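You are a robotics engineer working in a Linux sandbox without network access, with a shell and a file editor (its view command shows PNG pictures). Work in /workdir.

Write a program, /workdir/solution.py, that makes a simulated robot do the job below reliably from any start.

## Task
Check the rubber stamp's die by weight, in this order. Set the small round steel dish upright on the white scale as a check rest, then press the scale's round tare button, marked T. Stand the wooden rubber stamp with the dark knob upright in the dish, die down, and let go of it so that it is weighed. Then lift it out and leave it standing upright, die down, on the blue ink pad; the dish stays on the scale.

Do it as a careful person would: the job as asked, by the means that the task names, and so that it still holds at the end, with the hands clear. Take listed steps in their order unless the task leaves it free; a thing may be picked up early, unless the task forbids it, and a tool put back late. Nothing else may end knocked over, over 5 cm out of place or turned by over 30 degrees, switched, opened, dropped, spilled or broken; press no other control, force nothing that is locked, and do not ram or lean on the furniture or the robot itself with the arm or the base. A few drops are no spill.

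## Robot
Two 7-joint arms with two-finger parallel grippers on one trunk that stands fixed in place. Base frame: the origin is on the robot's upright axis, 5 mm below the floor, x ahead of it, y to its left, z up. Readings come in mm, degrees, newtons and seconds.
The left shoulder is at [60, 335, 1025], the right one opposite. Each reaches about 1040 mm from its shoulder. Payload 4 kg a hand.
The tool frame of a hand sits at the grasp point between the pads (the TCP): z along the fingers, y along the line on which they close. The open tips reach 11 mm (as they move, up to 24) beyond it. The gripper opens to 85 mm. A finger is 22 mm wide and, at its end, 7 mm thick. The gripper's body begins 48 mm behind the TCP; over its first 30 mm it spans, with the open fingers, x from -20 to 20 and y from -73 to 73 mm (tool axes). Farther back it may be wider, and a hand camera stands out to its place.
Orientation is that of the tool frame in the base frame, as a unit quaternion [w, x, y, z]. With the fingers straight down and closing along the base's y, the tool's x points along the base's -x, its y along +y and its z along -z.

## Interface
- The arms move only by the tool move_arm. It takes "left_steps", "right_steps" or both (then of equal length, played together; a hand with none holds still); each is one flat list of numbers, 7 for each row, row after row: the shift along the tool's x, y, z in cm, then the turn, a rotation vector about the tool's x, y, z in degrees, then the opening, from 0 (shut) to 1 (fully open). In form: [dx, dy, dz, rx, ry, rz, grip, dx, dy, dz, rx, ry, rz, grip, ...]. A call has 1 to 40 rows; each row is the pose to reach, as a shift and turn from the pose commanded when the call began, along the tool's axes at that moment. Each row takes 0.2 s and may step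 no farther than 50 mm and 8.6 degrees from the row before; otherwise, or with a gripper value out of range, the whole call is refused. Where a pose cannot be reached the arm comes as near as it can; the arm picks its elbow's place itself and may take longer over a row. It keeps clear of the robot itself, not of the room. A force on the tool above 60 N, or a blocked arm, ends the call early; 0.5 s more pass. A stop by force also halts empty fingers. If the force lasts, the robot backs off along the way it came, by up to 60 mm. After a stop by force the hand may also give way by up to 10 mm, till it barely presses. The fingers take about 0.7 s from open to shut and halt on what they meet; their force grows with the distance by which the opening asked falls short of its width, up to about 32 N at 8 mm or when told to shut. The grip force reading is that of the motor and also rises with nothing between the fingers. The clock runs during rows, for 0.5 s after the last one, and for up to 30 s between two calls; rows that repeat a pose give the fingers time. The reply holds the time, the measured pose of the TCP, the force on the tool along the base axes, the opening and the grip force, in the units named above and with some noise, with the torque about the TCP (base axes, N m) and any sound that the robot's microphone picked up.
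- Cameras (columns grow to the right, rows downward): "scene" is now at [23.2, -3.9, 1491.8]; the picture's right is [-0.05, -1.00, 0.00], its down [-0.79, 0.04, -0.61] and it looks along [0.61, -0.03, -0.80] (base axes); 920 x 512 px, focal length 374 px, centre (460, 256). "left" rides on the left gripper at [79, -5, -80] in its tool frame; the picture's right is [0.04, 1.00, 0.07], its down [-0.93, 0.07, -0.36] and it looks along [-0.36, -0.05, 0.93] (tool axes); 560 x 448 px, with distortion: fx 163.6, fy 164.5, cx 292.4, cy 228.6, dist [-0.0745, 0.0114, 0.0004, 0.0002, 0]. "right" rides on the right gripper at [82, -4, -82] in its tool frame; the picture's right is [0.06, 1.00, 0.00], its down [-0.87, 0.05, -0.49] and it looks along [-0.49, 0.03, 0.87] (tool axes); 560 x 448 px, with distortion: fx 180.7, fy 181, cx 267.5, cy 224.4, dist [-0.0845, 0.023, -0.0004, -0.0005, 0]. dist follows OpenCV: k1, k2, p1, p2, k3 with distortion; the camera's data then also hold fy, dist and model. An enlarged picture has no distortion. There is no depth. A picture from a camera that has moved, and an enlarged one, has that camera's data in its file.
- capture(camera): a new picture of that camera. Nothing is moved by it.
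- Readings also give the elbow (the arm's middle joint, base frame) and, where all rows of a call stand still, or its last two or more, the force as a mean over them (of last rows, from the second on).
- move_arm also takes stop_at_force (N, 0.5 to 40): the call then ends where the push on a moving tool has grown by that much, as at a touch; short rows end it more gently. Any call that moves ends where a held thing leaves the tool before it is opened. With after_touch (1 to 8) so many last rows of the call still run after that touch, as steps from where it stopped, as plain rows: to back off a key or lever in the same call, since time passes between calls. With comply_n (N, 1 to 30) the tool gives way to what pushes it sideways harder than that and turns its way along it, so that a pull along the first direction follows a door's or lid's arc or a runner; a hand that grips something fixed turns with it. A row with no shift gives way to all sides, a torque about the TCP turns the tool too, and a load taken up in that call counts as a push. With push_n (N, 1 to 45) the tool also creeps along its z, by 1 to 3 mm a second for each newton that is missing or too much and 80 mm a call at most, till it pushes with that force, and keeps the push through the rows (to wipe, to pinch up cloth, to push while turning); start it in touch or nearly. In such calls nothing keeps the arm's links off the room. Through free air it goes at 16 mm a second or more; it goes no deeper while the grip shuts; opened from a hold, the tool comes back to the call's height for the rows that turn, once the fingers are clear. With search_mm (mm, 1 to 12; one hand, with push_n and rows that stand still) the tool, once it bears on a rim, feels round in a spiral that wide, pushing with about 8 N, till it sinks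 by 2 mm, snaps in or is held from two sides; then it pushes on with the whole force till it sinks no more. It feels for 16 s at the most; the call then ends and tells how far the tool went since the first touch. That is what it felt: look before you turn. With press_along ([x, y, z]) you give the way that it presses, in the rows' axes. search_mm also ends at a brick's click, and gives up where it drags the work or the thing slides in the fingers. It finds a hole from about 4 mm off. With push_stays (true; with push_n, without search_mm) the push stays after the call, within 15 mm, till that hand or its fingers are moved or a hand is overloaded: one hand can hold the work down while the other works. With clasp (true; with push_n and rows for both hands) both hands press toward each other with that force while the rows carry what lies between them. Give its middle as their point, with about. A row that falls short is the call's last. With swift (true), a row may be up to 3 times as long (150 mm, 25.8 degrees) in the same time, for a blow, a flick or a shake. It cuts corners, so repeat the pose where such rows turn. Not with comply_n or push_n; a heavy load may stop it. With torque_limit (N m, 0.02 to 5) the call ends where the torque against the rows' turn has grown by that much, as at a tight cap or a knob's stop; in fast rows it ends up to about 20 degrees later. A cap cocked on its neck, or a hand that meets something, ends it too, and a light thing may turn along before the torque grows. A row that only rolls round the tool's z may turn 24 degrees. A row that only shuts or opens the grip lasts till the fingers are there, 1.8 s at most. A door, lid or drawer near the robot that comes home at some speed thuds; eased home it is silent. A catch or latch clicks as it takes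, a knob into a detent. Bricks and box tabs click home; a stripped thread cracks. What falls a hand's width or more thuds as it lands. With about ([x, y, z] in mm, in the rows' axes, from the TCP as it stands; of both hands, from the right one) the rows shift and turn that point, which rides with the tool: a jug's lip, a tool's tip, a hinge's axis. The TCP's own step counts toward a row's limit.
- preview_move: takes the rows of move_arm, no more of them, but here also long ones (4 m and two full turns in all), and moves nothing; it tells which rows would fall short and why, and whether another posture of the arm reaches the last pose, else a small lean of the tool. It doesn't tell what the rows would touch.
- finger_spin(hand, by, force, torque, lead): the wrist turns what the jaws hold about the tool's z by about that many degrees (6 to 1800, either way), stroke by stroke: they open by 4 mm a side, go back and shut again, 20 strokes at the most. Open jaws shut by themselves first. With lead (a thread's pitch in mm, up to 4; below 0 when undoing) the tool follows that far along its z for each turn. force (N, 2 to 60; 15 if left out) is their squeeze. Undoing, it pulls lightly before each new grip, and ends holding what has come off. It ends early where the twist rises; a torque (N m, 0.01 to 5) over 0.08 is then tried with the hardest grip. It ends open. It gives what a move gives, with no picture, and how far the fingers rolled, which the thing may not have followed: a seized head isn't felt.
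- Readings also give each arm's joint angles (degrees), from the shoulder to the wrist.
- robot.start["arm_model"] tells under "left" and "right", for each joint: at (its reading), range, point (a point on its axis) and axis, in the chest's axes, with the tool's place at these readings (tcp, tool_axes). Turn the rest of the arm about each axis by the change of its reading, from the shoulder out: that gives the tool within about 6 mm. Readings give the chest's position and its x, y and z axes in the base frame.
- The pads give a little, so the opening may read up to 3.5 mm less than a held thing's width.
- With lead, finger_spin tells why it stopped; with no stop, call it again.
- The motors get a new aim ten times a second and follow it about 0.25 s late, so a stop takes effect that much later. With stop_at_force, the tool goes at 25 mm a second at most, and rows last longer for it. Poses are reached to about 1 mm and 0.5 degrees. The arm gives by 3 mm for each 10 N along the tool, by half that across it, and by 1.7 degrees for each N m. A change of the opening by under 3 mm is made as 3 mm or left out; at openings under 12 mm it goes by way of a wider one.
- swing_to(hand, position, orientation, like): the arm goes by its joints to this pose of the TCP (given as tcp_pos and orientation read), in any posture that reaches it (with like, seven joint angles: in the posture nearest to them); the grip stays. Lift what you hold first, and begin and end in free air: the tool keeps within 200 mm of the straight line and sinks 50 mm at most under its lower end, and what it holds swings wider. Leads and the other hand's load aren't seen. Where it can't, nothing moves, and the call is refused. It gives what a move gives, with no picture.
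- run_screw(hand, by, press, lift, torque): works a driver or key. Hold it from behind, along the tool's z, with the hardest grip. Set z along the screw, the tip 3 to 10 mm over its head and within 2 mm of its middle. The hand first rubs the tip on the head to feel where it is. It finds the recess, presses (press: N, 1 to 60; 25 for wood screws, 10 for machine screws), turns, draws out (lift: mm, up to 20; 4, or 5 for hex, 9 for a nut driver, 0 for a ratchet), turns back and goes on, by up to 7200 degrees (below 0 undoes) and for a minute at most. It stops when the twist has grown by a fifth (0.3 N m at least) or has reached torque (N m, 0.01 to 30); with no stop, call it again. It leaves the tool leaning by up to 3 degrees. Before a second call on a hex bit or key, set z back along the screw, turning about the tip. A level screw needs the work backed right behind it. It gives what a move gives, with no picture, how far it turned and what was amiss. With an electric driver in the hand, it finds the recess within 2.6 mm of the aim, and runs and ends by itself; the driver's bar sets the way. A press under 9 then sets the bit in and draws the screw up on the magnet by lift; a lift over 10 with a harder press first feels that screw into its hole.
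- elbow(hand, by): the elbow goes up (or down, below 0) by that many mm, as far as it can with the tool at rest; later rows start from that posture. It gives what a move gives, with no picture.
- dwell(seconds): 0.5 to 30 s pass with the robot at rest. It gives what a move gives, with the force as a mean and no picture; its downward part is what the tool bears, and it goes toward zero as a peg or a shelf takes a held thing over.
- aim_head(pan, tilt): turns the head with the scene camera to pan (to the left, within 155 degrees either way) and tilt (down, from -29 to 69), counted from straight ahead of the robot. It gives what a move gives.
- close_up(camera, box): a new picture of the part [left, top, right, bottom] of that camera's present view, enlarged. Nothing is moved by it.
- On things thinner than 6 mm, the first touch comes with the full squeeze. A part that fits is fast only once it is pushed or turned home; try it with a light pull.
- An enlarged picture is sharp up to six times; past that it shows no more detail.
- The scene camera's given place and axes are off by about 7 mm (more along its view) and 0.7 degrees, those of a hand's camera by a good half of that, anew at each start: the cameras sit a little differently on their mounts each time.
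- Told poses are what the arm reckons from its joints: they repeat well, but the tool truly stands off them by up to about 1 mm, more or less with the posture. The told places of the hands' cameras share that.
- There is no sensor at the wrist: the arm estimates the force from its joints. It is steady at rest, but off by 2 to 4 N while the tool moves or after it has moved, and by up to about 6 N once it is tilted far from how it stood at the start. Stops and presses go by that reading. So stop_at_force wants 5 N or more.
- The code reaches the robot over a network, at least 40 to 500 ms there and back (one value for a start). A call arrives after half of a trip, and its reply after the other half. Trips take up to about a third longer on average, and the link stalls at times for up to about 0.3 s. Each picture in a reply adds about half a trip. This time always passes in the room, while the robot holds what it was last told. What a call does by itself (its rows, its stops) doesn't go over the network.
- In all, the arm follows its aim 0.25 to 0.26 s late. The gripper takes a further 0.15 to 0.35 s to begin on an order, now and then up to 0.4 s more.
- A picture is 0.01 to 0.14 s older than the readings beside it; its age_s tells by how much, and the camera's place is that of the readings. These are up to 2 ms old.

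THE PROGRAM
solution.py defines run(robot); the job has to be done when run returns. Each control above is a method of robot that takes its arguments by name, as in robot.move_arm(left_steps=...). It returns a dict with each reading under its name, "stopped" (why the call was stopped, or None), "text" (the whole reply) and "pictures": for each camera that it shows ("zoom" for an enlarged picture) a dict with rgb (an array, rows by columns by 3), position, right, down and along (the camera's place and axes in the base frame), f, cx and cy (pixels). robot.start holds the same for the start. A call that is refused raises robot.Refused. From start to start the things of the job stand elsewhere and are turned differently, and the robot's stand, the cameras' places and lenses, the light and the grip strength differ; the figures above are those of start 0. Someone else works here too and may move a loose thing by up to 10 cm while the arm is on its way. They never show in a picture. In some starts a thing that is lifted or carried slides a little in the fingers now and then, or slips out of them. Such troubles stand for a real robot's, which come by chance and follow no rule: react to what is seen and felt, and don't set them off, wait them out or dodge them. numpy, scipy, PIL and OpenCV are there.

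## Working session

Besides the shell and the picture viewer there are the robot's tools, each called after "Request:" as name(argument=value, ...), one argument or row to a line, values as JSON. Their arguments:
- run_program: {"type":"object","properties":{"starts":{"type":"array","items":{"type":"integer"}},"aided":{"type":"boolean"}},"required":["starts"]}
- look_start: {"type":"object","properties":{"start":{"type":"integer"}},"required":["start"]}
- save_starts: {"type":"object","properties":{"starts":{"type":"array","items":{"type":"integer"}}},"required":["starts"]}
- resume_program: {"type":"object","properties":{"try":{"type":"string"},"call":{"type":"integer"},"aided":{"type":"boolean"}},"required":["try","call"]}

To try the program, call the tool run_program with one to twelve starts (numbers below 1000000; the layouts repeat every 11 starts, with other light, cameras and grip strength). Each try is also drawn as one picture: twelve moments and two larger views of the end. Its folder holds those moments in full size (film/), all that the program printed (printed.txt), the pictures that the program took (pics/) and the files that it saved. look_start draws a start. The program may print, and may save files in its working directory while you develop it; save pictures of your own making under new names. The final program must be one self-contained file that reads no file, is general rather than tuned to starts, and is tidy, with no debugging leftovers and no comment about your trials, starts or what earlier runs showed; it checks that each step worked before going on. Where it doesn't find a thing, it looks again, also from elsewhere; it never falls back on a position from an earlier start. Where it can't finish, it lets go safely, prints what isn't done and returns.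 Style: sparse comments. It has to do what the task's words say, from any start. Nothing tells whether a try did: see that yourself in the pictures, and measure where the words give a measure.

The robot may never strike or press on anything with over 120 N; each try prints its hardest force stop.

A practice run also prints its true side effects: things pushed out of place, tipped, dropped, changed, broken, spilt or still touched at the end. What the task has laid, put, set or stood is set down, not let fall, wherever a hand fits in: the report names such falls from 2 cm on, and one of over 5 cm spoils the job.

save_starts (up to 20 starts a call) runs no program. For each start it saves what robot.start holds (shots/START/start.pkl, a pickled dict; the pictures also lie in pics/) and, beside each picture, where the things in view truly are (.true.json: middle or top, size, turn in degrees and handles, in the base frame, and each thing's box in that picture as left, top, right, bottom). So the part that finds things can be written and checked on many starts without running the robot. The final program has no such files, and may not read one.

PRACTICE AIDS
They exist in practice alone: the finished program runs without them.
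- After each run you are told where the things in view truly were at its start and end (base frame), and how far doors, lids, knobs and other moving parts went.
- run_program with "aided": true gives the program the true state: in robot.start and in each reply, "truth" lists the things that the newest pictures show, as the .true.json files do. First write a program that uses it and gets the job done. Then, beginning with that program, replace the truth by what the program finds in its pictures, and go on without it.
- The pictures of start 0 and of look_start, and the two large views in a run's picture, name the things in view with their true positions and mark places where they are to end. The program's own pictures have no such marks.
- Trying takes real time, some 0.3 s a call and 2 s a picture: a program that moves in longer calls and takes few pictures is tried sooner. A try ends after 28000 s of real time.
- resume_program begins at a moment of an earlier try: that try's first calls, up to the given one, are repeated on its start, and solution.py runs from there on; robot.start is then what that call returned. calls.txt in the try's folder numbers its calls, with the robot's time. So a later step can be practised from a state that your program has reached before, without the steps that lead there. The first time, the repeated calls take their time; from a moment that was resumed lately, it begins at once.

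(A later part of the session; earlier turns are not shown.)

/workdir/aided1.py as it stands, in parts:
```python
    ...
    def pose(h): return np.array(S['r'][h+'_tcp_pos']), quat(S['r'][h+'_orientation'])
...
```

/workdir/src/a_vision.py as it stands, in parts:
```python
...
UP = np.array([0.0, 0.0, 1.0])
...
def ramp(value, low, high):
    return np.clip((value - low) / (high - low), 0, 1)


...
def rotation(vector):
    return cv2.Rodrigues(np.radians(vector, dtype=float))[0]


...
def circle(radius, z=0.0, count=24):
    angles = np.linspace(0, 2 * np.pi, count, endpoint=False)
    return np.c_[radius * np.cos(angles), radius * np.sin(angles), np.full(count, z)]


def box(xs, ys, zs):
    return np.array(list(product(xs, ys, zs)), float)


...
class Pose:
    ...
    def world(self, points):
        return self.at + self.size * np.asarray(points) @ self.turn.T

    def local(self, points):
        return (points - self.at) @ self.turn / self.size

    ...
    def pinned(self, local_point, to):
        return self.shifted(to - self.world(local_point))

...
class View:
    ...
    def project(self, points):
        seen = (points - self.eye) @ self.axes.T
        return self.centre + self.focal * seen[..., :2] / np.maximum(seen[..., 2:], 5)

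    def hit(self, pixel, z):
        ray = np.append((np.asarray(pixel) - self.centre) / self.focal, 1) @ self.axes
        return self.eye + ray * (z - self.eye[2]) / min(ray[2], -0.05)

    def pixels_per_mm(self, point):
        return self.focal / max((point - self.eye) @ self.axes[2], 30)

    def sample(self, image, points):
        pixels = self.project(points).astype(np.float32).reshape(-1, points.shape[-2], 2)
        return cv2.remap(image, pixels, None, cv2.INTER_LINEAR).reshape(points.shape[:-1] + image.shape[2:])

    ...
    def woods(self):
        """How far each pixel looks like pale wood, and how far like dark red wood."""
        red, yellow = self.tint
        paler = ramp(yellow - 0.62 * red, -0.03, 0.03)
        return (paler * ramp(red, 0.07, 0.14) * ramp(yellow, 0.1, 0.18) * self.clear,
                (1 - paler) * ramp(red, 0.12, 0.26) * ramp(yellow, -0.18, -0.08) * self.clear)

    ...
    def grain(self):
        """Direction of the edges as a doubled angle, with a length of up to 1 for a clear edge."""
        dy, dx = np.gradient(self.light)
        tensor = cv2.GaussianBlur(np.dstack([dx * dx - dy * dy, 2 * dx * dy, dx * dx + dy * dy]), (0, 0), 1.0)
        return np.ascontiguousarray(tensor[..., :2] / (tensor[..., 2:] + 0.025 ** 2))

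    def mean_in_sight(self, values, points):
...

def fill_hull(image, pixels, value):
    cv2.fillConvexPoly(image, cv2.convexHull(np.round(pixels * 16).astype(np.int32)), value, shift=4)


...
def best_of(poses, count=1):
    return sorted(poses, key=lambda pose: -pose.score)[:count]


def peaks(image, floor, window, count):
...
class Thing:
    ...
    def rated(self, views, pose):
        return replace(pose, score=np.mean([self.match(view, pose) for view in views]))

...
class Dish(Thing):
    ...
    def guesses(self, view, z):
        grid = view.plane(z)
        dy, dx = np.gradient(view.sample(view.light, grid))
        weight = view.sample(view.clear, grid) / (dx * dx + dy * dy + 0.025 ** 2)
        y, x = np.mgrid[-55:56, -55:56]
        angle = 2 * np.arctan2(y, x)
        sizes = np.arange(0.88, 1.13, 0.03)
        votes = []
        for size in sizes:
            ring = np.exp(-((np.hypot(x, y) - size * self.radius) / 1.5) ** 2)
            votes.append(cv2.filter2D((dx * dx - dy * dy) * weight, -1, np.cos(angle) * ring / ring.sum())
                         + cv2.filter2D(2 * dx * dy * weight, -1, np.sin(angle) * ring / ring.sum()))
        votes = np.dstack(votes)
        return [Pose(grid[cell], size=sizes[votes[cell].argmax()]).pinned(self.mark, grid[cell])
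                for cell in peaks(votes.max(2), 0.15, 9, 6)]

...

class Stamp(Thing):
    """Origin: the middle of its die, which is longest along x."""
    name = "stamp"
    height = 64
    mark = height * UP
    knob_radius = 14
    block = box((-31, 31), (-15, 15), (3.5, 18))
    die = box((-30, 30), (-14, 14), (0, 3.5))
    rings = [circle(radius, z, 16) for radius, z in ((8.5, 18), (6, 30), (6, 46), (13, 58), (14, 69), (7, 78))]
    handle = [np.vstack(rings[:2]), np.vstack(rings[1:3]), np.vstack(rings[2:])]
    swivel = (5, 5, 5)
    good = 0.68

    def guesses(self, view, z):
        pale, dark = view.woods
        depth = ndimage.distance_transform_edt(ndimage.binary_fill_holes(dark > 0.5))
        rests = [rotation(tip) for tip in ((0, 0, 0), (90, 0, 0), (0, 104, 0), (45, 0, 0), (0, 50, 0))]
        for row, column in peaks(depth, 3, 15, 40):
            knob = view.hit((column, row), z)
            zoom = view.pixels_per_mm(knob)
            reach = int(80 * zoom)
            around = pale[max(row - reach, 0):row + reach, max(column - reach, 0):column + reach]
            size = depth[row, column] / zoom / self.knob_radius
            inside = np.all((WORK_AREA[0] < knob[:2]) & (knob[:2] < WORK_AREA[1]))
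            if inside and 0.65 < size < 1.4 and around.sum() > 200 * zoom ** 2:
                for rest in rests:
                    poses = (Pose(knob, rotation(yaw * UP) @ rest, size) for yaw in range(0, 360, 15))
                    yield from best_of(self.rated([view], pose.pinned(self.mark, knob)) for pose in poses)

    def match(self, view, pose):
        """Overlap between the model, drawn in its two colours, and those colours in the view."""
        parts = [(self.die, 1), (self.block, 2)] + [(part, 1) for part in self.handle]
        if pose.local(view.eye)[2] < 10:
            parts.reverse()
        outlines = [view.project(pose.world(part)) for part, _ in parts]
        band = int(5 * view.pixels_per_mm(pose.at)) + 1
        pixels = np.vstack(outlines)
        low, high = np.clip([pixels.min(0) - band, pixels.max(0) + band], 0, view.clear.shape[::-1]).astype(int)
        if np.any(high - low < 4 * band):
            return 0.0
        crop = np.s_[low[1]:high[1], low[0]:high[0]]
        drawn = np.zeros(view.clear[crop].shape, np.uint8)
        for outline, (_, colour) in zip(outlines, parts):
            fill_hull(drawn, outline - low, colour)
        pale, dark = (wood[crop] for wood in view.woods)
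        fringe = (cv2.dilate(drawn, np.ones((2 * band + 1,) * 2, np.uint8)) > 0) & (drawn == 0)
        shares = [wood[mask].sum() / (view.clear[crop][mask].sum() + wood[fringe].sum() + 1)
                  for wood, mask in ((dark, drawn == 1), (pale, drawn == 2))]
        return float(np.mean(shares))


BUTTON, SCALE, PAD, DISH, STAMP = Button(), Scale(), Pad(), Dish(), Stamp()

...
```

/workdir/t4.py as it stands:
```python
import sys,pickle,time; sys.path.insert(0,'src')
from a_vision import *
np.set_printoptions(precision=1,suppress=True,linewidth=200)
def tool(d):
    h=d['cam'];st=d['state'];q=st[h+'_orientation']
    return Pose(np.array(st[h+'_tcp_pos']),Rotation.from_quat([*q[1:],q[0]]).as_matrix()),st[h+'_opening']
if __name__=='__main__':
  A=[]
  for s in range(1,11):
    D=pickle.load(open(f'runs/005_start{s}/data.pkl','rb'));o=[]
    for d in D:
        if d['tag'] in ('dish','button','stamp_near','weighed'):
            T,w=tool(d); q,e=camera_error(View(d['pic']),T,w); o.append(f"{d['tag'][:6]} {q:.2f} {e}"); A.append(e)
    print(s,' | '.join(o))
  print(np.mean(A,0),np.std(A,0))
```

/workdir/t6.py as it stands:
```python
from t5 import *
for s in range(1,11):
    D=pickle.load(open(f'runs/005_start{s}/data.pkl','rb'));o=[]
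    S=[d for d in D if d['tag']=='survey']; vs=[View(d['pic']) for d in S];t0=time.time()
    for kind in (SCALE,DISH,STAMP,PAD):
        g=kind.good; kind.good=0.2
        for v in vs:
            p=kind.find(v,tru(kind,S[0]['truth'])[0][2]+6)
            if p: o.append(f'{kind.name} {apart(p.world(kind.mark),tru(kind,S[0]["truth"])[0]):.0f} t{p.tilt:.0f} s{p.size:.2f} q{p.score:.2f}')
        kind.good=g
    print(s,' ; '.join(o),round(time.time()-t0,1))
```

View /workdir/v/a.png

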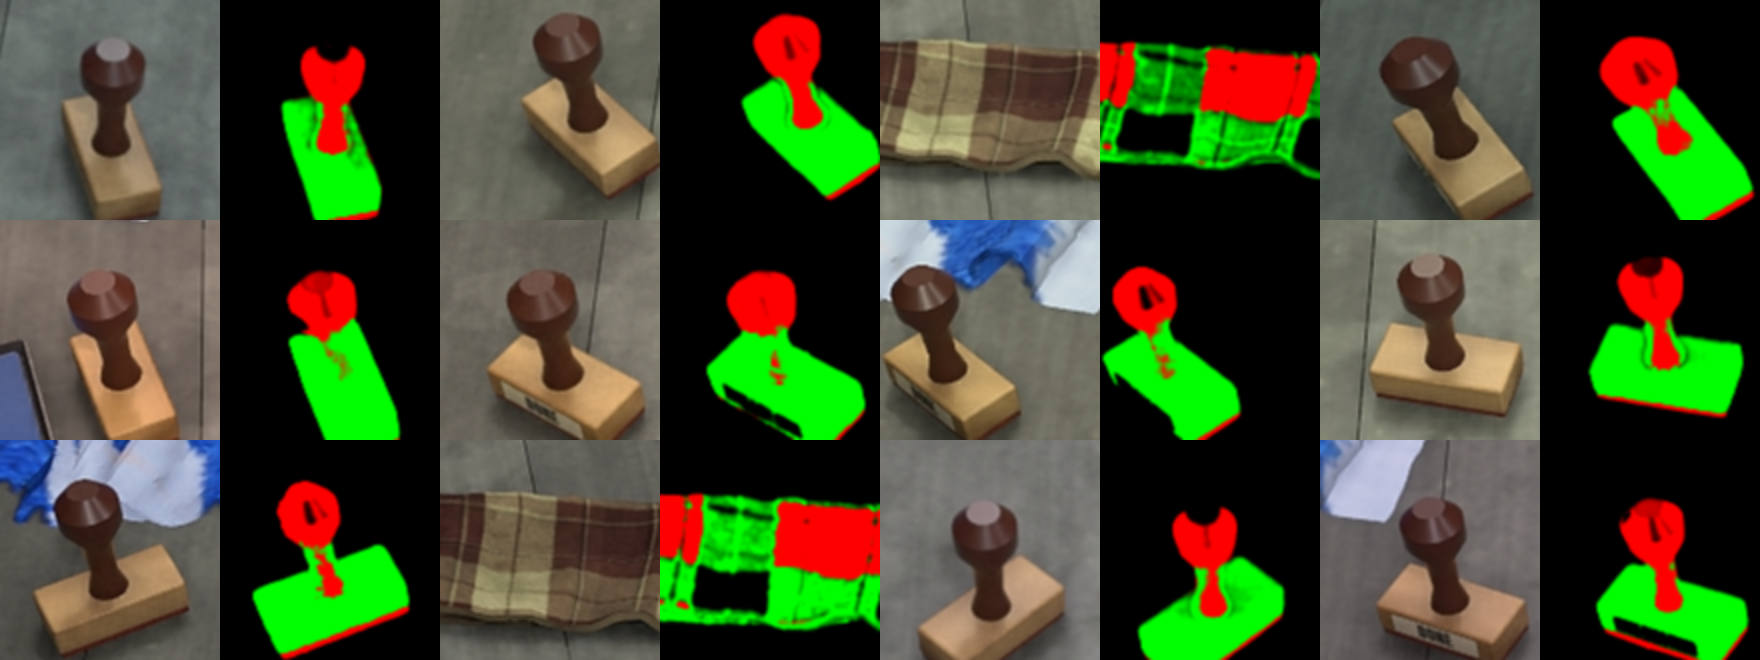

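```bash
cd /workdir; python3 - <<'E'
s=open('src/a_vision.py').read()
s=s.replace("paler = ramp(yellow - 0.62 * red, -0.03, 0.03)","paler = ramp(yellow - 0.55 * red - 0.15 * ramp(-self.light, -4.5, -3.8), -0.03, 0.03)")
s=s.replace('''        dy, dx = np.gradient(self.light)
        tensor = cv2.GaussianBlur(np.dstack([dx * dx - dy * dy, 2 * dx * dy, dx * dx + dy * dy]), (0, 0), 1.0)
        return np.ascontiguousarray(tensor[..., :2] / (tensor[..., 2:] + 0.025 ** 2))
''','''        return edge_directions(self.light)
''').replace('''        """Direction of the edges as a doubled angle, with a length of up to 1 for a clear edge."""
''','')
s=s.replace('''def fill_hull(''','''def edge_tensor(image):
    dx, dy = (cv2.Sobel(image, cv2.CV_32F, *order, scale=1 / 8) for order in ((1, 0), (0, 1)))
    return cv2.merge([dx * dx - dy * dy, 2 * dx * dy, dx * dx + dy * dy])


def edge_directions(image):
    """Directions of edges as doubled angles, with a length of up to 1 for a clear edge."""
    tensor = cv2.GaussianBlur(edge_tensor(image), (0, 0), 1.0)
    return np.ascontiguousarray(tensor[..., :2] / (tensor[..., 2:] + 0.025 ** 2))


def fill_hull(''')
s=s.replace('''        dy, dx = np.gradient(view.sample(view.light, grid))
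        weight = view.sample(view.clear, grid) / (dx * dx + dy * dy + 0.025 ** 2)
''','''        grain = edge_directions(view.sample(view.light, grid)) * view.sample(view.clear, grid)[..., None]
''').replace('''            votes.append(cv2.filter2D((dx * dx - dy * dy) * weight, -1, np.cos(angle) * ring / ring.sum())
                         + cv2.filter2D(2 * dx * dy * weight, -1, np.sin(angle) * ring / ring.sum()))
''','''            votes.append(cv2.filter2D(grain[..., 0], -1, np.cos(angle) * ring / ring.sum())
                         + cv2.filter2D(grain[..., 1], -1, np.sin(angle) * ring / ring.sum()))
''')
i=s.index('class Stamp('); j=s.index('BUTTON, SCALE')
s=s[:i]+'''class Stamp(Thing):
    """Origin: the middle of its die, which is longest along x. Its mark is the middle of the knob."""
    name = "stamp"
    height = 64
    mark = height * UP
    block = box((-31, 31), (-15, 15), (3.5, 18))
    die = box((-30, 30), (-14, 14), (0, 3.5))
    label = box((-26, 26), [15], (4.5, 17))
    rings = [circle(radius, z, 16) for radius, z in ((8.5, 18), (5.7, 30), (6, 46), (12.8, 58), (13.8, 69), (7, 78))]
    handle = [np.vstack(rings[:2]), np.vstack(rings[1:3]), np.vstack(rings[2:])]
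    body = np.vstack([block, die, *rings])
    # Ways it can come to rest, standing, lying or propped up, with the knob's height in each.
    rests = [((0, 0, 0), 64), ((90, 0, 0), 14), ((0, 104, 0), 14), ((55, 0, 0), 45), ((0, 60, 0), 55)]
    swivel = (4, 4, 5)
    good = 0.6

    def guesses(self, view, z):
        pale, dark = view.woods
        zoom = view.pixels_per_mm(view.hit(np.array(dark.shape[::-1]) / 2, z))
        blobs = cv2.GaussianBlur(dark, (0, 0), 7 * zoom) - cv2.GaussianBlur(dark, (0, 0), 14 * zoom)
        blobs *= cv2.blur(pale, (int(160 * zoom),) * 2) > 0.005
        for (row, column), (tip, height) in product(peaks(blobs, 0.15, int(20 * zoom), 6), self.rests):
            knob = view.hit((column, row), z - self.height + height)
            poses = (Pose(knob, rotation(yaw * UP) @ rotation(tip)) for yaw in range(0, 360, 12))
            yield from best_of(self.rated([view], pose.pinned(self.mark, knob)) for pose in poses)

    def match(self, view, pose):
        """Draw the model and compare its colours and its outline with the view."""
        dark, pale, either = 3, 2, 1
        eye = pose.local(view.eye)
        base = [(self.block, pale)] + [(self.label * [1, np.sign(eye[1]), 1], either)] * int(abs(eye[1]) > 15)
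        handle = [(part, dark) for part in self.handle] + [(self.rings[-1], either)] * int(eye[2] > 78)
        parts = [(self.die, dark)] + base + handle if eye[2] > 10 else handle + base + [(self.die, dark)]
        outlines = [view.project(pose.world(part)) for part, _ in parts]
        band = int(6 * view.pixels_per_mm(pose.at)) + 1
        pixels = np.vstack(outlines)
        low, high = np.clip([pixels.min(0) - band, pixels.max(0) + band], 0, view.clear.shape[::-1]).astype(int)
        if np.any(high - low < 4 * band):
            return 0.0
        crop = np.s_[low[1]:high[1], low[0]:high[0]]
        clear = view.clear[crop]
        drawn = np.zeros(clear.shape, np.uint8)
        for outline, (_, colour) in zip(outlines, parts):
            fill_hull(drawn, outline - low, colour)
        woods = [wood[crop] for wood in view.woods]
        fringe = (cv2.dilate(drawn, np.ones((2 * band + 1,) * 2, np.uint8)) > 0) & (drawn == 0)
        spill = np.mean([wood[fringe].sum() for wood in woods])
        colours = np.mean([wood[drawn == colour].sum() / (clear[drawn == colour].sum() + spill + 1)
                           for wood, colour in zip(woods, (pale, dark))])
        edges = edge_tensor(cv2.GaussianBlur(np.float32(drawn > 0), (0, 0), 1.2)) * clear[..., None]
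        outline = (edges[..., :2] * view.grain[crop]).sum() / (edges[..., 2].sum() + 1)
        return float(0.6 * colours + 0.4 * outline)


'''+s[j:]
open('src/a_vision.py','w').write(s)
E
python3 t6.py | tr ';' '\n' | grep -E 'stamp' | tr '\n' ';'; echo; python3 t5.py | sed 's/.*; dish/dish/'
```

```text
 stamp 463 t66 s0.99 q0.32 ; stamp 6 t2 s0.96 q0.81 ; stamp 15 t2 s0.97 q0.84 ; stamp 337 t55 s1.05 q0.51 ; stamp 10 t1 s0.96 q0.87 ; stamp 561 t54 s1.09 q0.58 ; stamp 13 t1 s0.96 q0.83 ; stamp 997 t99 s1.03 q0.54 ; stamp 13 t2 s0.97 q0.80 ; stamp 438 t38 s0.97 q0.50 ; stamp 23 t1 s0.97 q0.81 ; stamp 392 t50 s1.04 q0.51 ; stamp 5 t3 s0.94 q0.84 ; stamp 277 t56 s1.00 q0.52 ; stamp 7 t2 s0.96 q0.86 ; stamp 374 t51 s1.00 q0.53 ; stamp 20 t1 s0.95 q0.79 ; stamp 19 t2 s0.95 q0.82 ; stamp 20 t3 s0.95 q0.84 ; stamp 241 t55 s1.00 q0.53 ;
dish [ 0.  -0.2  2. ] y0 t0 s0.997 q0.78 ; stamp [ 0.9 -0.1  0.5] y0 t1 s0.984 q0.90 10.1
dish [0.1 0.2 0. ] y0 t0 s1.005 q0.76 ; stamp [2.  1.1 4.1] y1 t1 s0.984 q0.89 10.0
dish [-0.1  2.   2. ] y0 t0 s1.008 q0.80 ; stamp [-0.3  0.4  0.4] y-0 t0 s0.994 q0.91 9.9
dish [0.9 1.4 1. ] y0 t0 s1.009 q0.77 ; stamp [ 0.7 -0.4  2. ] y0 t1 s0.987 q0.91 11.5
dish [0.4 0.2 1.3] y0 t0 s0.995 q0.77 ; stamp [ 0.7 -0.   4.3] y-0 t1 s0.976 q0.89 9.9
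dish [ 1.1 -0.3  1.2] y0 t0 s1.001 q0.77 ; stamp [-0.1  0.7  0.8] y-0 t0 s0.981 q0.89 10.2
dish [-0.5  0.7 -0.4] y0 t0 s1.008 q0.77 ; stamp [-0.  -0.3  0.8] y-0 t0 s0.983 q0.89 8.2
dish [ 0.5 -0.6  0.4] y0 t0 s1.001 q0.79 ; stamp [ 0.1 -0.8  0.9] y0 t0 s0.989 q0.89 9.3
dish [0.8 0.  2.6] y0 t0 s0.994 q0.78 ; stamp [0.5 0.2 1.8] y0 t0 s0.986 q0.89 9.9
dish [0.6 1.1 0.5] y0 t0 s1.002 q0.79 ; stamp [0.4 1.2 1.3] y-0 t0 s0.982 q0.89 9.3
```

```bash
cd /workdir && ls && cat src/a_vision.py
```

```text
aided1.py
mont.py
pics
runs
shots
show.py
solution.py
src
start0
t1.py
t2.py
t3.py
t4.py
t5.py
t6.py
t7.py
tab.py
tab2.py
util.py
v
"""Tare a steel dish on the scale, weigh the rubber stamp in it, and stand the stamp on the ink pad.

Lengths are in mm and angles in degrees, in the base frame unless said otherwise.
"""
from dataclasses import dataclass, field, replace
from functools import cached_property
from itertools import product

import cv2
import numpy as np
from scipy import ndimage
from scipy.spatial.transform import Rotation

UP = np.array([0.0, 0.0, 1.0])
WORK_AREA = np.array([[380.0, -850.0], [1050.0, 850.0]])
FULL_OPENING = 85.0


class Setback(Exception):
    """A step went wrong in a way that another attempt may mend."""


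# Geometry

def wrap(angle, period=360):
    return (angle + period / 2) % period - period / 2


def ramp(value, low, high):
    return np.clip((value - low) / (high - low), 0, 1)


def unit(vector):
    return vector / np.linalg.norm(vector, axis=-1, keepdims=True)


def apart(a, b):
    return np.hypot(*(a - b)[:2])


def bearing(vector):
    return np.degrees(np.arctan2(vector[1], vector[0]))


def rotation(vector):
    return cv2.Rodrigues(np.radians(vector, dtype=float))[0]


def heading(yaw):
    return rotation(yaw * UP)[:, 0]


def circle(radius, z=0.0, count=24):
    angles = np.linspace(0, 2 * np.pi, count, endpoint=False)
    return np.c_[radius * np.cos(angles), radius * np.sin(angles), np.full(count, z)]


def box(xs, ys, zs):
    return np.array(list(product(xs, ys, zs)), float)


def rectangle(half_x, half_y, corner):
    """Points along the straight sides of a rounded rectangle, and their outward normals."""
    along = np.linspace(-1, 1, 20)
    ends = box((-half_x, half_x), along * (half_y - corner), [0])
    sides = box(along * (half_x - corner), (-half_y, half_y), [0])
    return np.r_[ends, sides], unit(np.r_[ends * [1, 0, 0], sides * [0, 1, 0]])


@dataclass(frozen=True, eq=False)
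class Pose:
    at: np.ndarray
    turn: np.ndarray = field(default_factory=lambda: np.eye(3))
    size: float = 1.0
    score: float = 0.0

    @property
    def yaw(self):
        return bearing(self.turn[:, 0])

    @property
    def tilt(self):
        return np.degrees(np.arccos(np.clip(self.turn[2, 2], -1, 1)))

    def world(self, points):
        return self.at + self.size * np.asarray(points) @ self.turn.T

    def local(self, points):
        return (points - self.at) @ self.turn / self.size

    def shifted(self, by):
        return replace(self, at=self.at + by)

    def pinned(self, local_point, to):
        return self.shifted(to - self.world(local_point))

    def carried(self, old, new):
        """This pose after riding along with a frame that went from old to new."""
        return replace(self, at=new.world(old.local(self.at)), turn=new.turn @ old.turn.T @ self.turn)


def finger_reach(opening):
    return 24 - 13 * (max(opening - 10, 0) / 75) ** 2


def finger_hulls(opening):
    """Convex parts of both fingers, in the tool frame."""
    y, z = opening / 2, finger_reach(opening)
    finger = [box((-11, 11), (y, y + 7), (z - 38, z)),
              box((-12, 12), (y + 2, y + 12), (z - 45, z - 8)),
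              np.r_[box((-19, 19), (y, y + 28), [z - 38]), box((-20, 20), (0, 62 + y / 4), [-62])]]
    return finger + [part * [1, -1, 1] for part in finger]


# Seeing

class View:
    """An undistorted picture with its camera; the given convex hulls hide parts of it."""

    def __init__(self, picture, shift=0.0, hulls=()):
        self.rgb = picture["rgb"]
        self.eye = np.array(picture["position"]) + shift
        self.axes = np.array([picture[key] for key in ("right", "down", "along")])
        self.focal = picture["f"]
        self.centre = np.array([picture["cx"], picture["cy"]]) - 0.5
        hidden = np.zeros(self.rgb.shape[:2], np.uint8)
        for hull in hulls:
            fill_hull(hidden, self.project(hull), 1)
        self.clear = 1 - cv2.dilate(hidden, np.ones((9, 9))).astype(np.float32)

    def project(self, points):
        seen = (points - self.eye) @ self.axes.T
        return self.centre + self.focal * seen[..., :2] / np.maximum(seen[..., 2:], 5)

    def hit(self, pixel, z):
        ray = np.append((np.asarray(pixel) - self.centre) / self.focal, 1) @ self.axes
        return self.eye + ray * (z - self.eye[2]) / min(ray[2], -0.05)

    def pixels_per_mm(self, point):
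        return self.focal / max((point - self.eye) @ self.axes[2], 30)

    def sample(self, image, points):
        pixels = self.project(points).astype(np.float32).reshape(-1, points.shape[-2], 2)
        return cv2.remap(image, pixels, None, cv2.INTER_LINEAR).reshape(points.shape[:-1] + image.shape[2:])

    def plane(self, z):
        """A millimetre grid over the work area in view, at height z."""
        rows, columns = self.clear.shape
        corners = np.array([self.hit(pixel, z)[:2] for pixel in product((0, columns), (0, rows))])
        low, high = np.clip([corners.min(0), corners.max(0)], *WORK_AREA)
        x, y = np.meshgrid(np.arange(low[0], high[0] + 2), np.arange(low[1], high[1] + 2))
        return np.dstack([x, y, np.full_like(x, z)])

    @cached_property
    def logs(self):
        return np.log(cv2.GaussianBlur(self.rgb.astype(np.float32), (0, 0), 0.9) + 6)

    @cached_property
    def light(self):
        return self.logs.mean(2)

    @cached_property
    def tint(self):
        """Red over green and green over blue, with the greys in view as white balance."""
        tint = -np.diff(self.logs)
        grey = (self.light >= np.percentile(self.light, 40)) & (np.linalg.norm(tint, axis=2) < 0.35)
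        return cv2.split(tint - np.median(tint[grey], 0) if grey.any() else tint)

    @cached_property
    def blue(self):
        red, yellow = self.tint
        return ramp(-yellow, 0.05, 0.45) * ramp(red, -0.8, -0.6)

    @cached_property
    def woods(self):
        """How far each pixel looks like pale wood, and how far like dark red wood."""
        red, yellow = self.tint
        paler = ramp(yellow - 0.55 * red - 0.15 * ramp(-self.light, -4.5, -3.8), -0.03, 0.03)
        return (paler * ramp(red, 0.07, 0.14) * ramp(yellow, 0.1, 0.18) * self.clear,
                (1 - paler) * ramp(red, 0.12, 0.26) * ramp(yellow, -0.18, -0.08) * self.clear)

    @cached_property
    def grain(self):
        return edge_directions(self.light)

    def mean_in_sight(self, values, points):
        weights = self.sample(self.clear, points)
        return float(values @ weights / max(weights.sum(), 0.3 * len(weights)))

    def contrast(self, image, points, normals, widths):
        """How well the image steps down across an outline, from -1 to 1."""
        steps = np.reshape(widths, (-1, 1, 1)) * normals
        inner, outer = self.sample(image, np.array([points - steps, points + steps]))
        return self.mean_in_sight(np.tanh((inner - outer) / 0.5).mean(0), points)


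def edge_tensor(image):
    dx, dy = (cv2.Sobel(image, cv2.CV_32F, *order, scale=1 / 8) for order in ((1, 0), (0, 1)))
    return cv2.merge([dx * dx - dy * dy, 2 * dx * dy, dx * dx + dy * dy])


def edge_directions(image):
    """Directions of edges as doubled angles, with a length of up to 1 for a clear edge."""
    tensor = cv2.GaussianBlur(edge_tensor(image), (0, 0), 1.0)
    return np.ascontiguousarray(tensor[..., :2] / (tensor[..., 2:] + 0.025 ** 2))


def fill_hull(image, pixels, value):
    cv2.fillConvexPoly(image, cv2.convexHull(np.round(pixels * 16).astype(np.int32)), value, shift=4)


def climb(score, spread, rounds=30, crowd=24):
    """Maximise score from zero on by an evolution strategy with the given first step sizes."""
    random = np.random.default_rng(0)
    mean, shape = np.zeros(len(spread)), np.eye(len(spread))
    best = score(mean), mean
    for _ in range(rounds):
        steps = random.standard_normal((crowd, len(spread))) @ np.linalg.cholesky(shape).T
        scores = np.array([score((mean + step) * spread) for step in steps])
        elite = steps[np.argsort(-scores)[:crowd // 4]]
        if scores.max() > best[0]:
            best = scores.max(), (mean + elite[0]) * spread
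        shape = 0.6 * shape + 0.35 * elite.T @ elite / len(elite)
        mean = mean + elite.mean(0)
    return best


def best_of(poses, count=1):
    return sorted(poses, key=lambda pose: -pose.score)[:count]


def peaks(image, floor, window, count):
    rows, columns = np.nonzero((image > floor) & (image == ndimage.maximum_filter(image, window)))
    kept = []
    for i in np.argsort(-image[rows, columns]):
        if all(np.hypot(rows[i] - row, columns[i] - column) > window / 2 for row, column in kept):
            kept.append((rows[i], columns[i]))
    return kept[:count]


def oblongs(mask, grid, half):
    """Poses of the blobs in a top view that are about as large and square as the given oblong."""
    mask = cv2.morphologyEx(mask.astype(np.uint8), cv2.MORPH_OPEN, np.ones((3, 3)))
    for contour in cv2.findContours(mask, cv2.RETR_EXTERNAL, cv2.CHAIN_APPROX_SIMPLE)[0]:
        middle, sides, yaw = cv2.minAreaRect(contour)
        if (sides[0] > sides[1]) != (half[0] > half[1]):
            sides, yaw = sides[::-1], yaw + 90
        sizes = np.array(sides) / 2 / half
        if np.all(abs(sizes - 1) < 0.3) and np.ptp(sizes) < 0.2 and cv2.contourArea(contour) > 0.4 * np.prod(sides):
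            yield Pose(grid[0, 0] + [*middle, 0], rotation(yaw * UP), sizes.mean())


class Thing:
    """A model that is fitted to views. Subclasses give guesses(view, z) and match(view, pose)."""
    mark = np.zeros(3)
    swivel = (0, 0, 1)
    good = 0.5

    def rated(self, views, pose):
        return replace(pose, score=np.mean([self.match(view, pose) for view in views]))

    def fit(self, views, pose, shift, swivel=(0, 0, 0), growth=0.0, rounds=30):
        def varied(change):
            turned = Pose(pose.at, rotation(change[3:6]) @ pose.turn, pose.size * np.exp(change[6]))
            return turned.pinned(self.mark, pose.world(self.mark) + change[:3])

        score, change = climb(lambda change: self.rated(views, varied(change)).score,
                              np.array([*shift, *swivel, growth]), rounds)
        return replace(varied(change), score=score)

    def find(self, view, z):
        """The best pose in one view, taking the thing's mark to be at height z."""
        guesses = best_of((self.rated([view], pose) for pose in self.guesses(view, z)), 4)
        fits = [self.fit([view], pose, (2, 2, 0), self.swivel, 0.02, rounds=20) for pose in guesses]
        fits = [pose for pose in fits if pose.score > self.good and abs(pose.size - 1) < 0.3]
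        return next(iter(best_of(fits)), None)

    def triangulate(self, views, poses):
        """Join the poses found in two views, unless they disagree."""
        eyes = np.array([view.eye for view in views])
        rays = np.array([pose.world(self.mark) for pose in poses]) - eyes
        lengths = np.linalg.lstsq(rays.T * [1, -1], eyes[1] - eyes[0], rcond=None)[0]
        ends = eyes + rays * lengths[:, None]
        if np.linalg.norm(ends[0] - ends[1]) > 5 or np.any(abs(lengths - 1) > 0.4):
            return None
        guesses = [replace(pose, size=pose.size * length).pinned(self.mark, ends.mean(0))
                   for pose, length in zip(poses, lengths)]
        pose, = best_of(self.fit(views, guess, (1, 1, 2), self.swivel, 0.01, rounds=40) for guess in guesses)
        return pose if pose.score > self.good and abs(pose.size - 1) < 0.12 else None


class Button(Thing):
    """Origin: the middle of its face."""
    name = "tare button"
    outline = circle(9, -1)

    def match(self, view, pose):
        return -view.contrast(view.light, pose.world(self.outline), circle(1) @ pose.turn.T, (0.7, 2))


class Scale(Thing):
    """Origin: the middle of its top; the display reads along x."""
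    name = "scale"
    height = 18
    half = np.array([85, 110])
    button = np.array([55, -86.5, 3])
    display = np.array([0, -86.5, 0])
    outline, normals = rectangle(*half, corner=20)

    def guesses(self, view, z):
        grid = view.plane(z)
        light = view.sample(view.light, grid)
        for drop in (0.25, 0.4, 0.55, 0.7):
            for pose in oblongs(light > np.percentile(light, 99) - drop, grid, self.half):
                turns = (pose.turn, rotation(180 * UP) @ pose.turn)
                yield min((replace(pose, turn=turn) for turn in turns), key=lambda turned:
                          view.sample(view.light, turned.world(self.button + circle(6))).mean()
                          + 9 * (1 - view.sample(view.clear, turned.world(self.button + circle(6))).mean()))

    def match(self, view, pose):
        edges = view.contrast(view.light, pose.world(self.outline), self.normals @ pose.turn.T, (1, 2, 5))
        return 0.8 * edges + 0.2 * BUTTON.match(view, replace(pose, at=pose.world(self.button)))

    def shows_zero(self, view, pose):
        """Whether the display reads "0 g"; None where glare or something in the way hides it."""
        step = 0.25
        x, y = np.meshgrid(np.arange(-30, 30, step), np.arange(11, -11, -step))
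        window = pose.world(self.display + np.dstack([x, y, 0 * x]))
        if view.sample(view.clear, window).min() < 0.5:
            return None
        light = view.sample(view.light, window)
        ink = cv2.morphologyEx(light, cv2.MORPH_BLACKHAT, np.ones((25, 25)))
        if ink.max() < 0.35:
            return None
        labels, _ = ndimage.label(ink > 0.35 * ink.max())
        glyphs = sorted((part[1].start, part[1].stop, labels[part] == i)
                        for i, part in enumerate(ndimage.find_objects(labels), 1)
                        if (labels[part] == i).sum() * step ** 2 > 8)
        if len(glyphs) < 2 or abs(x[0, glyphs[0][0]] + x[0, glyphs[-1][1] - 1]) > 6:
            return None
        digit = glyphs[0][2]
        holes, count = ndimage.label(ndimage.binary_fill_holes(digit) & ~digit)
        return bool(len(glyphs) == 2 and count == 1 and holes.any(1).mean() > 0.5)


class Pad(Thing):
    """Origin: the middle of the blue felt, which is longest along x."""
    name = "ink pad"
    height = 14
    half = np.array([48, 29])
    outline, normals = rectangle(*half, corner=4)
    good = 0.6

    def guesses(self, view, z):
        grid = view.plane(z)
        return oblongs(view.sample(view.blue, grid) > 0.5, grid, self.half)

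    def match(self, view, pose):
        return view.contrast(view.blue, pose.world(self.outline), self.normals @ pose.turn.T, (0.7, 1.5, 4))


class Dish(Thing):
    """Origin: the middle of its foot. It is known by the circle of its rim."""
    name = "dish"
    height = 40
    radius = 44
    floor = 3.5
    mark = height * UP
    rim = circle(radius, height, 90)
    swivel = (0, 0, 0)

    def guesses(self, view, z):
        grid = view.plane(z)
        grain = edge_directions(view.sample(view.light, grid)) * view.sample(view.clear, grid)[..., None]
        y, x = np.mgrid[-55:56, -55:56]
        angle = 2 * np.arctan2(y, x)
        sizes = np.arange(0.88, 1.13, 0.03)
        votes = []
        for size in sizes:
            ring = np.exp(-((np.hypot(x, y) - size * self.radius) / 1.5) ** 2)
            votes.append(cv2.filter2D(grain[..., 0], -1, np.cos(angle) * ring / ring.sum())
                         + cv2.filter2D(grain[..., 1], -1, np.sin(angle) * ring / ring.sum()))
        votes = np.dstack(votes)
        return [Pose(grid[cell], size=sizes[votes[cell].argmax()]).pinned(self.mark, grid[cell])
                for cell in peaks(votes.max(2), 0.15, 9, 6)]

    def match(self, view, pose):
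        rim = pose.world(self.rim)
        pixels = view.project(rim)
        dx, dy = unit(np.roll(pixels, 1, 0) - np.roll(pixels, -1, 0)).T
        band = rim + np.reshape((-1, 0, 1), (-1, 1, 1)) * unit(rim - rim.mean(0))
        grain = view.sample(view.grain, band).mean(0)
        return view.mean_in_sight(grain[:, 0] * (dy * dy - dx * dx) - grain[:, 1] * 2 * dx * dy, rim)


class Stamp(Thing):
    """Origin: the middle of its die, which is longest along x. Its mark is the middle of the knob."""
    name = "stamp"
    height = 64
    mark = height * UP
    block = box((-31, 31), (-15, 15), (3.5, 18))
    die = box((-30, 30), (-14, 14), (0, 3.5))
    label = box((-26, 26), [15], (4.5, 17))
    rings = [circle(radius, z, 16) for radius, z in ((8.5, 18), (5.7, 30), (6, 46), (12.8, 58), (13.8, 69), (7, 78))]
    handle = [np.vstack(rings[:2]), np.vstack(rings[1:3]), np.vstack(rings[2:])]
    body = np.vstack([block, die, *rings])
    # Ways it can come to rest, standing, lying or propped up, with the knob's height in each.
    rests = [((0, 0, 0), 64), ((90, 0, 0), 14), ((0, 104, 0), 14), ((55, 0, 0), 45), ((0, 60, 0), 55)]
    swivel = (4, 4, 5)
    good = 0.6

    def guesses(self, view, z):
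        pale, dark = view.woods
        zoom = view.pixels_per_mm(view.hit(np.array(dark.shape[::-1]) / 2, z))
        blobs = cv2.GaussianBlur(dark, (0, 0), 7 * zoom) - cv2.GaussianBlur(dark, (0, 0), 14 * zoom)
        blobs *= cv2.blur(pale, (int(160 * zoom),) * 2) > 0.005
        for (row, column), (tip, height) in product(peaks(blobs, 0.15, int(20 * zoom), 6), self.rests):
            knob = view.hit((column, row), z - self.height + height)
            poses = (Pose(knob, rotation(yaw * UP) @ rotation(tip)) for yaw in range(0, 360, 12))
            yield from best_of(self.rated([view], pose.pinned(self.mark, knob)) for pose in poses)

    def match(self, view, pose):
        """Draw the model and compare its colours and its outline with the view."""
        dark, pale, either = 3, 2, 1
        eye = pose.local(view.eye)
        base = [(self.block, pale)] + [(self.label * [1, np.sign(eye[1]), 1], either)] * int(abs(eye[1]) > 15)
        handle = [(part, dark) for part in self.handle] + [(self.rings[-1], either)] * int(eye[2] > 78)
        parts = [(self.die, dark)] + base + handle if eye[2] > 10 else handle + base + [(self.die, dark)]
        outlines = [view.project(pose.world(part)) for part, _ in parts]
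        band = int(6 * view.pixels_per_mm(pose.at)) + 1
        pixels = np.vstack(outlines)
        low, high = np.clip([pixels.min(0) - band, pixels.max(0) + band], 0, view.clear.shape[::-1]).astype(int)
        if np.any(high - low < 4 * band):
            return 0.0
        crop = np.s_[low[1]:high[1], low[0]:high[0]]
        clear = view.clear[crop]
        drawn = np.zeros(clear.shape, np.uint8)
        for outline, (_, colour) in zip(outlines, parts):
            fill_hull(drawn, outline - low, colour)
        woods = [wood[crop] for wood in view.woods]
        fringe = (cv2.dilate(drawn, np.ones((2 * band + 1,) * 2, np.uint8)) > 0) & (drawn == 0)
        spill = np.mean([wood[fringe].sum() for wood in woods])
        colours = np.mean([wood[drawn == colour].sum() / (clear[drawn == colour].sum() + spill + 1)
                           for wood, colour in zip(woods, (pale, dark))])
        edges = edge_tensor(cv2.GaussianBlur(np.float32(drawn > 0), (0, 0), 1.2)) * clear[..., None]
        outline = (edges[..., :2] * view.grain[crop]).sum() / (edges[..., 2].sum() + 1)
        return float(0.6 * colours + 0.4 * outline)


BUTTON, SCALE, PAD, DISH, STAMP = Button(), Scale(), Pad(), Dish(), Stamp()


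def camera_error(view, tool, opening):
    """How far a hand camera sits off its told place, in the tool frame, judged by the fingertips."""
    # Edges on a finger's side, (outward of the pad, beyond the tip), each with its darker side.
    edges = [((1.8, -24), (1.8, -2), (-1, 0)), ((7, -24), (7, -10), (1, 0)), ((11.2, -24), (11.2, -15), (-1, 0)),
             ((7.6, -8), (9.4, -8), (0, -1)), ((0.3, 0), (1.4, 0), (0, -1))]
    points = np.vstack([np.linspace((11, *a), (11, *b), 8) for a, b, _ in edges])
    points += [0, opening / 2, finger_reach(opening) - 2.5]
    normals = np.repeat([(0, *darker) for _, _, darker in edges], 8, 0)
    points = tool.world(np.r_[points, points * [1, -1, 1]])
    normals = np.r_[normals, normals * [1, -1, 1]] @ tool.turn.T

    def score(shift):
        return view.contrast(view.light, points - shift @ view.axes, normals, (0.4, 0.9, 1.8))

    rough = max(box(range(-8, 9, 2), range(-8, 9, 2), range(-12, 13, 3)), key=score)
    quality, fine = climb(lambda change: score(rough + change), np.array([1, 1, 2]))
    return quality, (rough + fine) @ view.axes @ tool.turn
```

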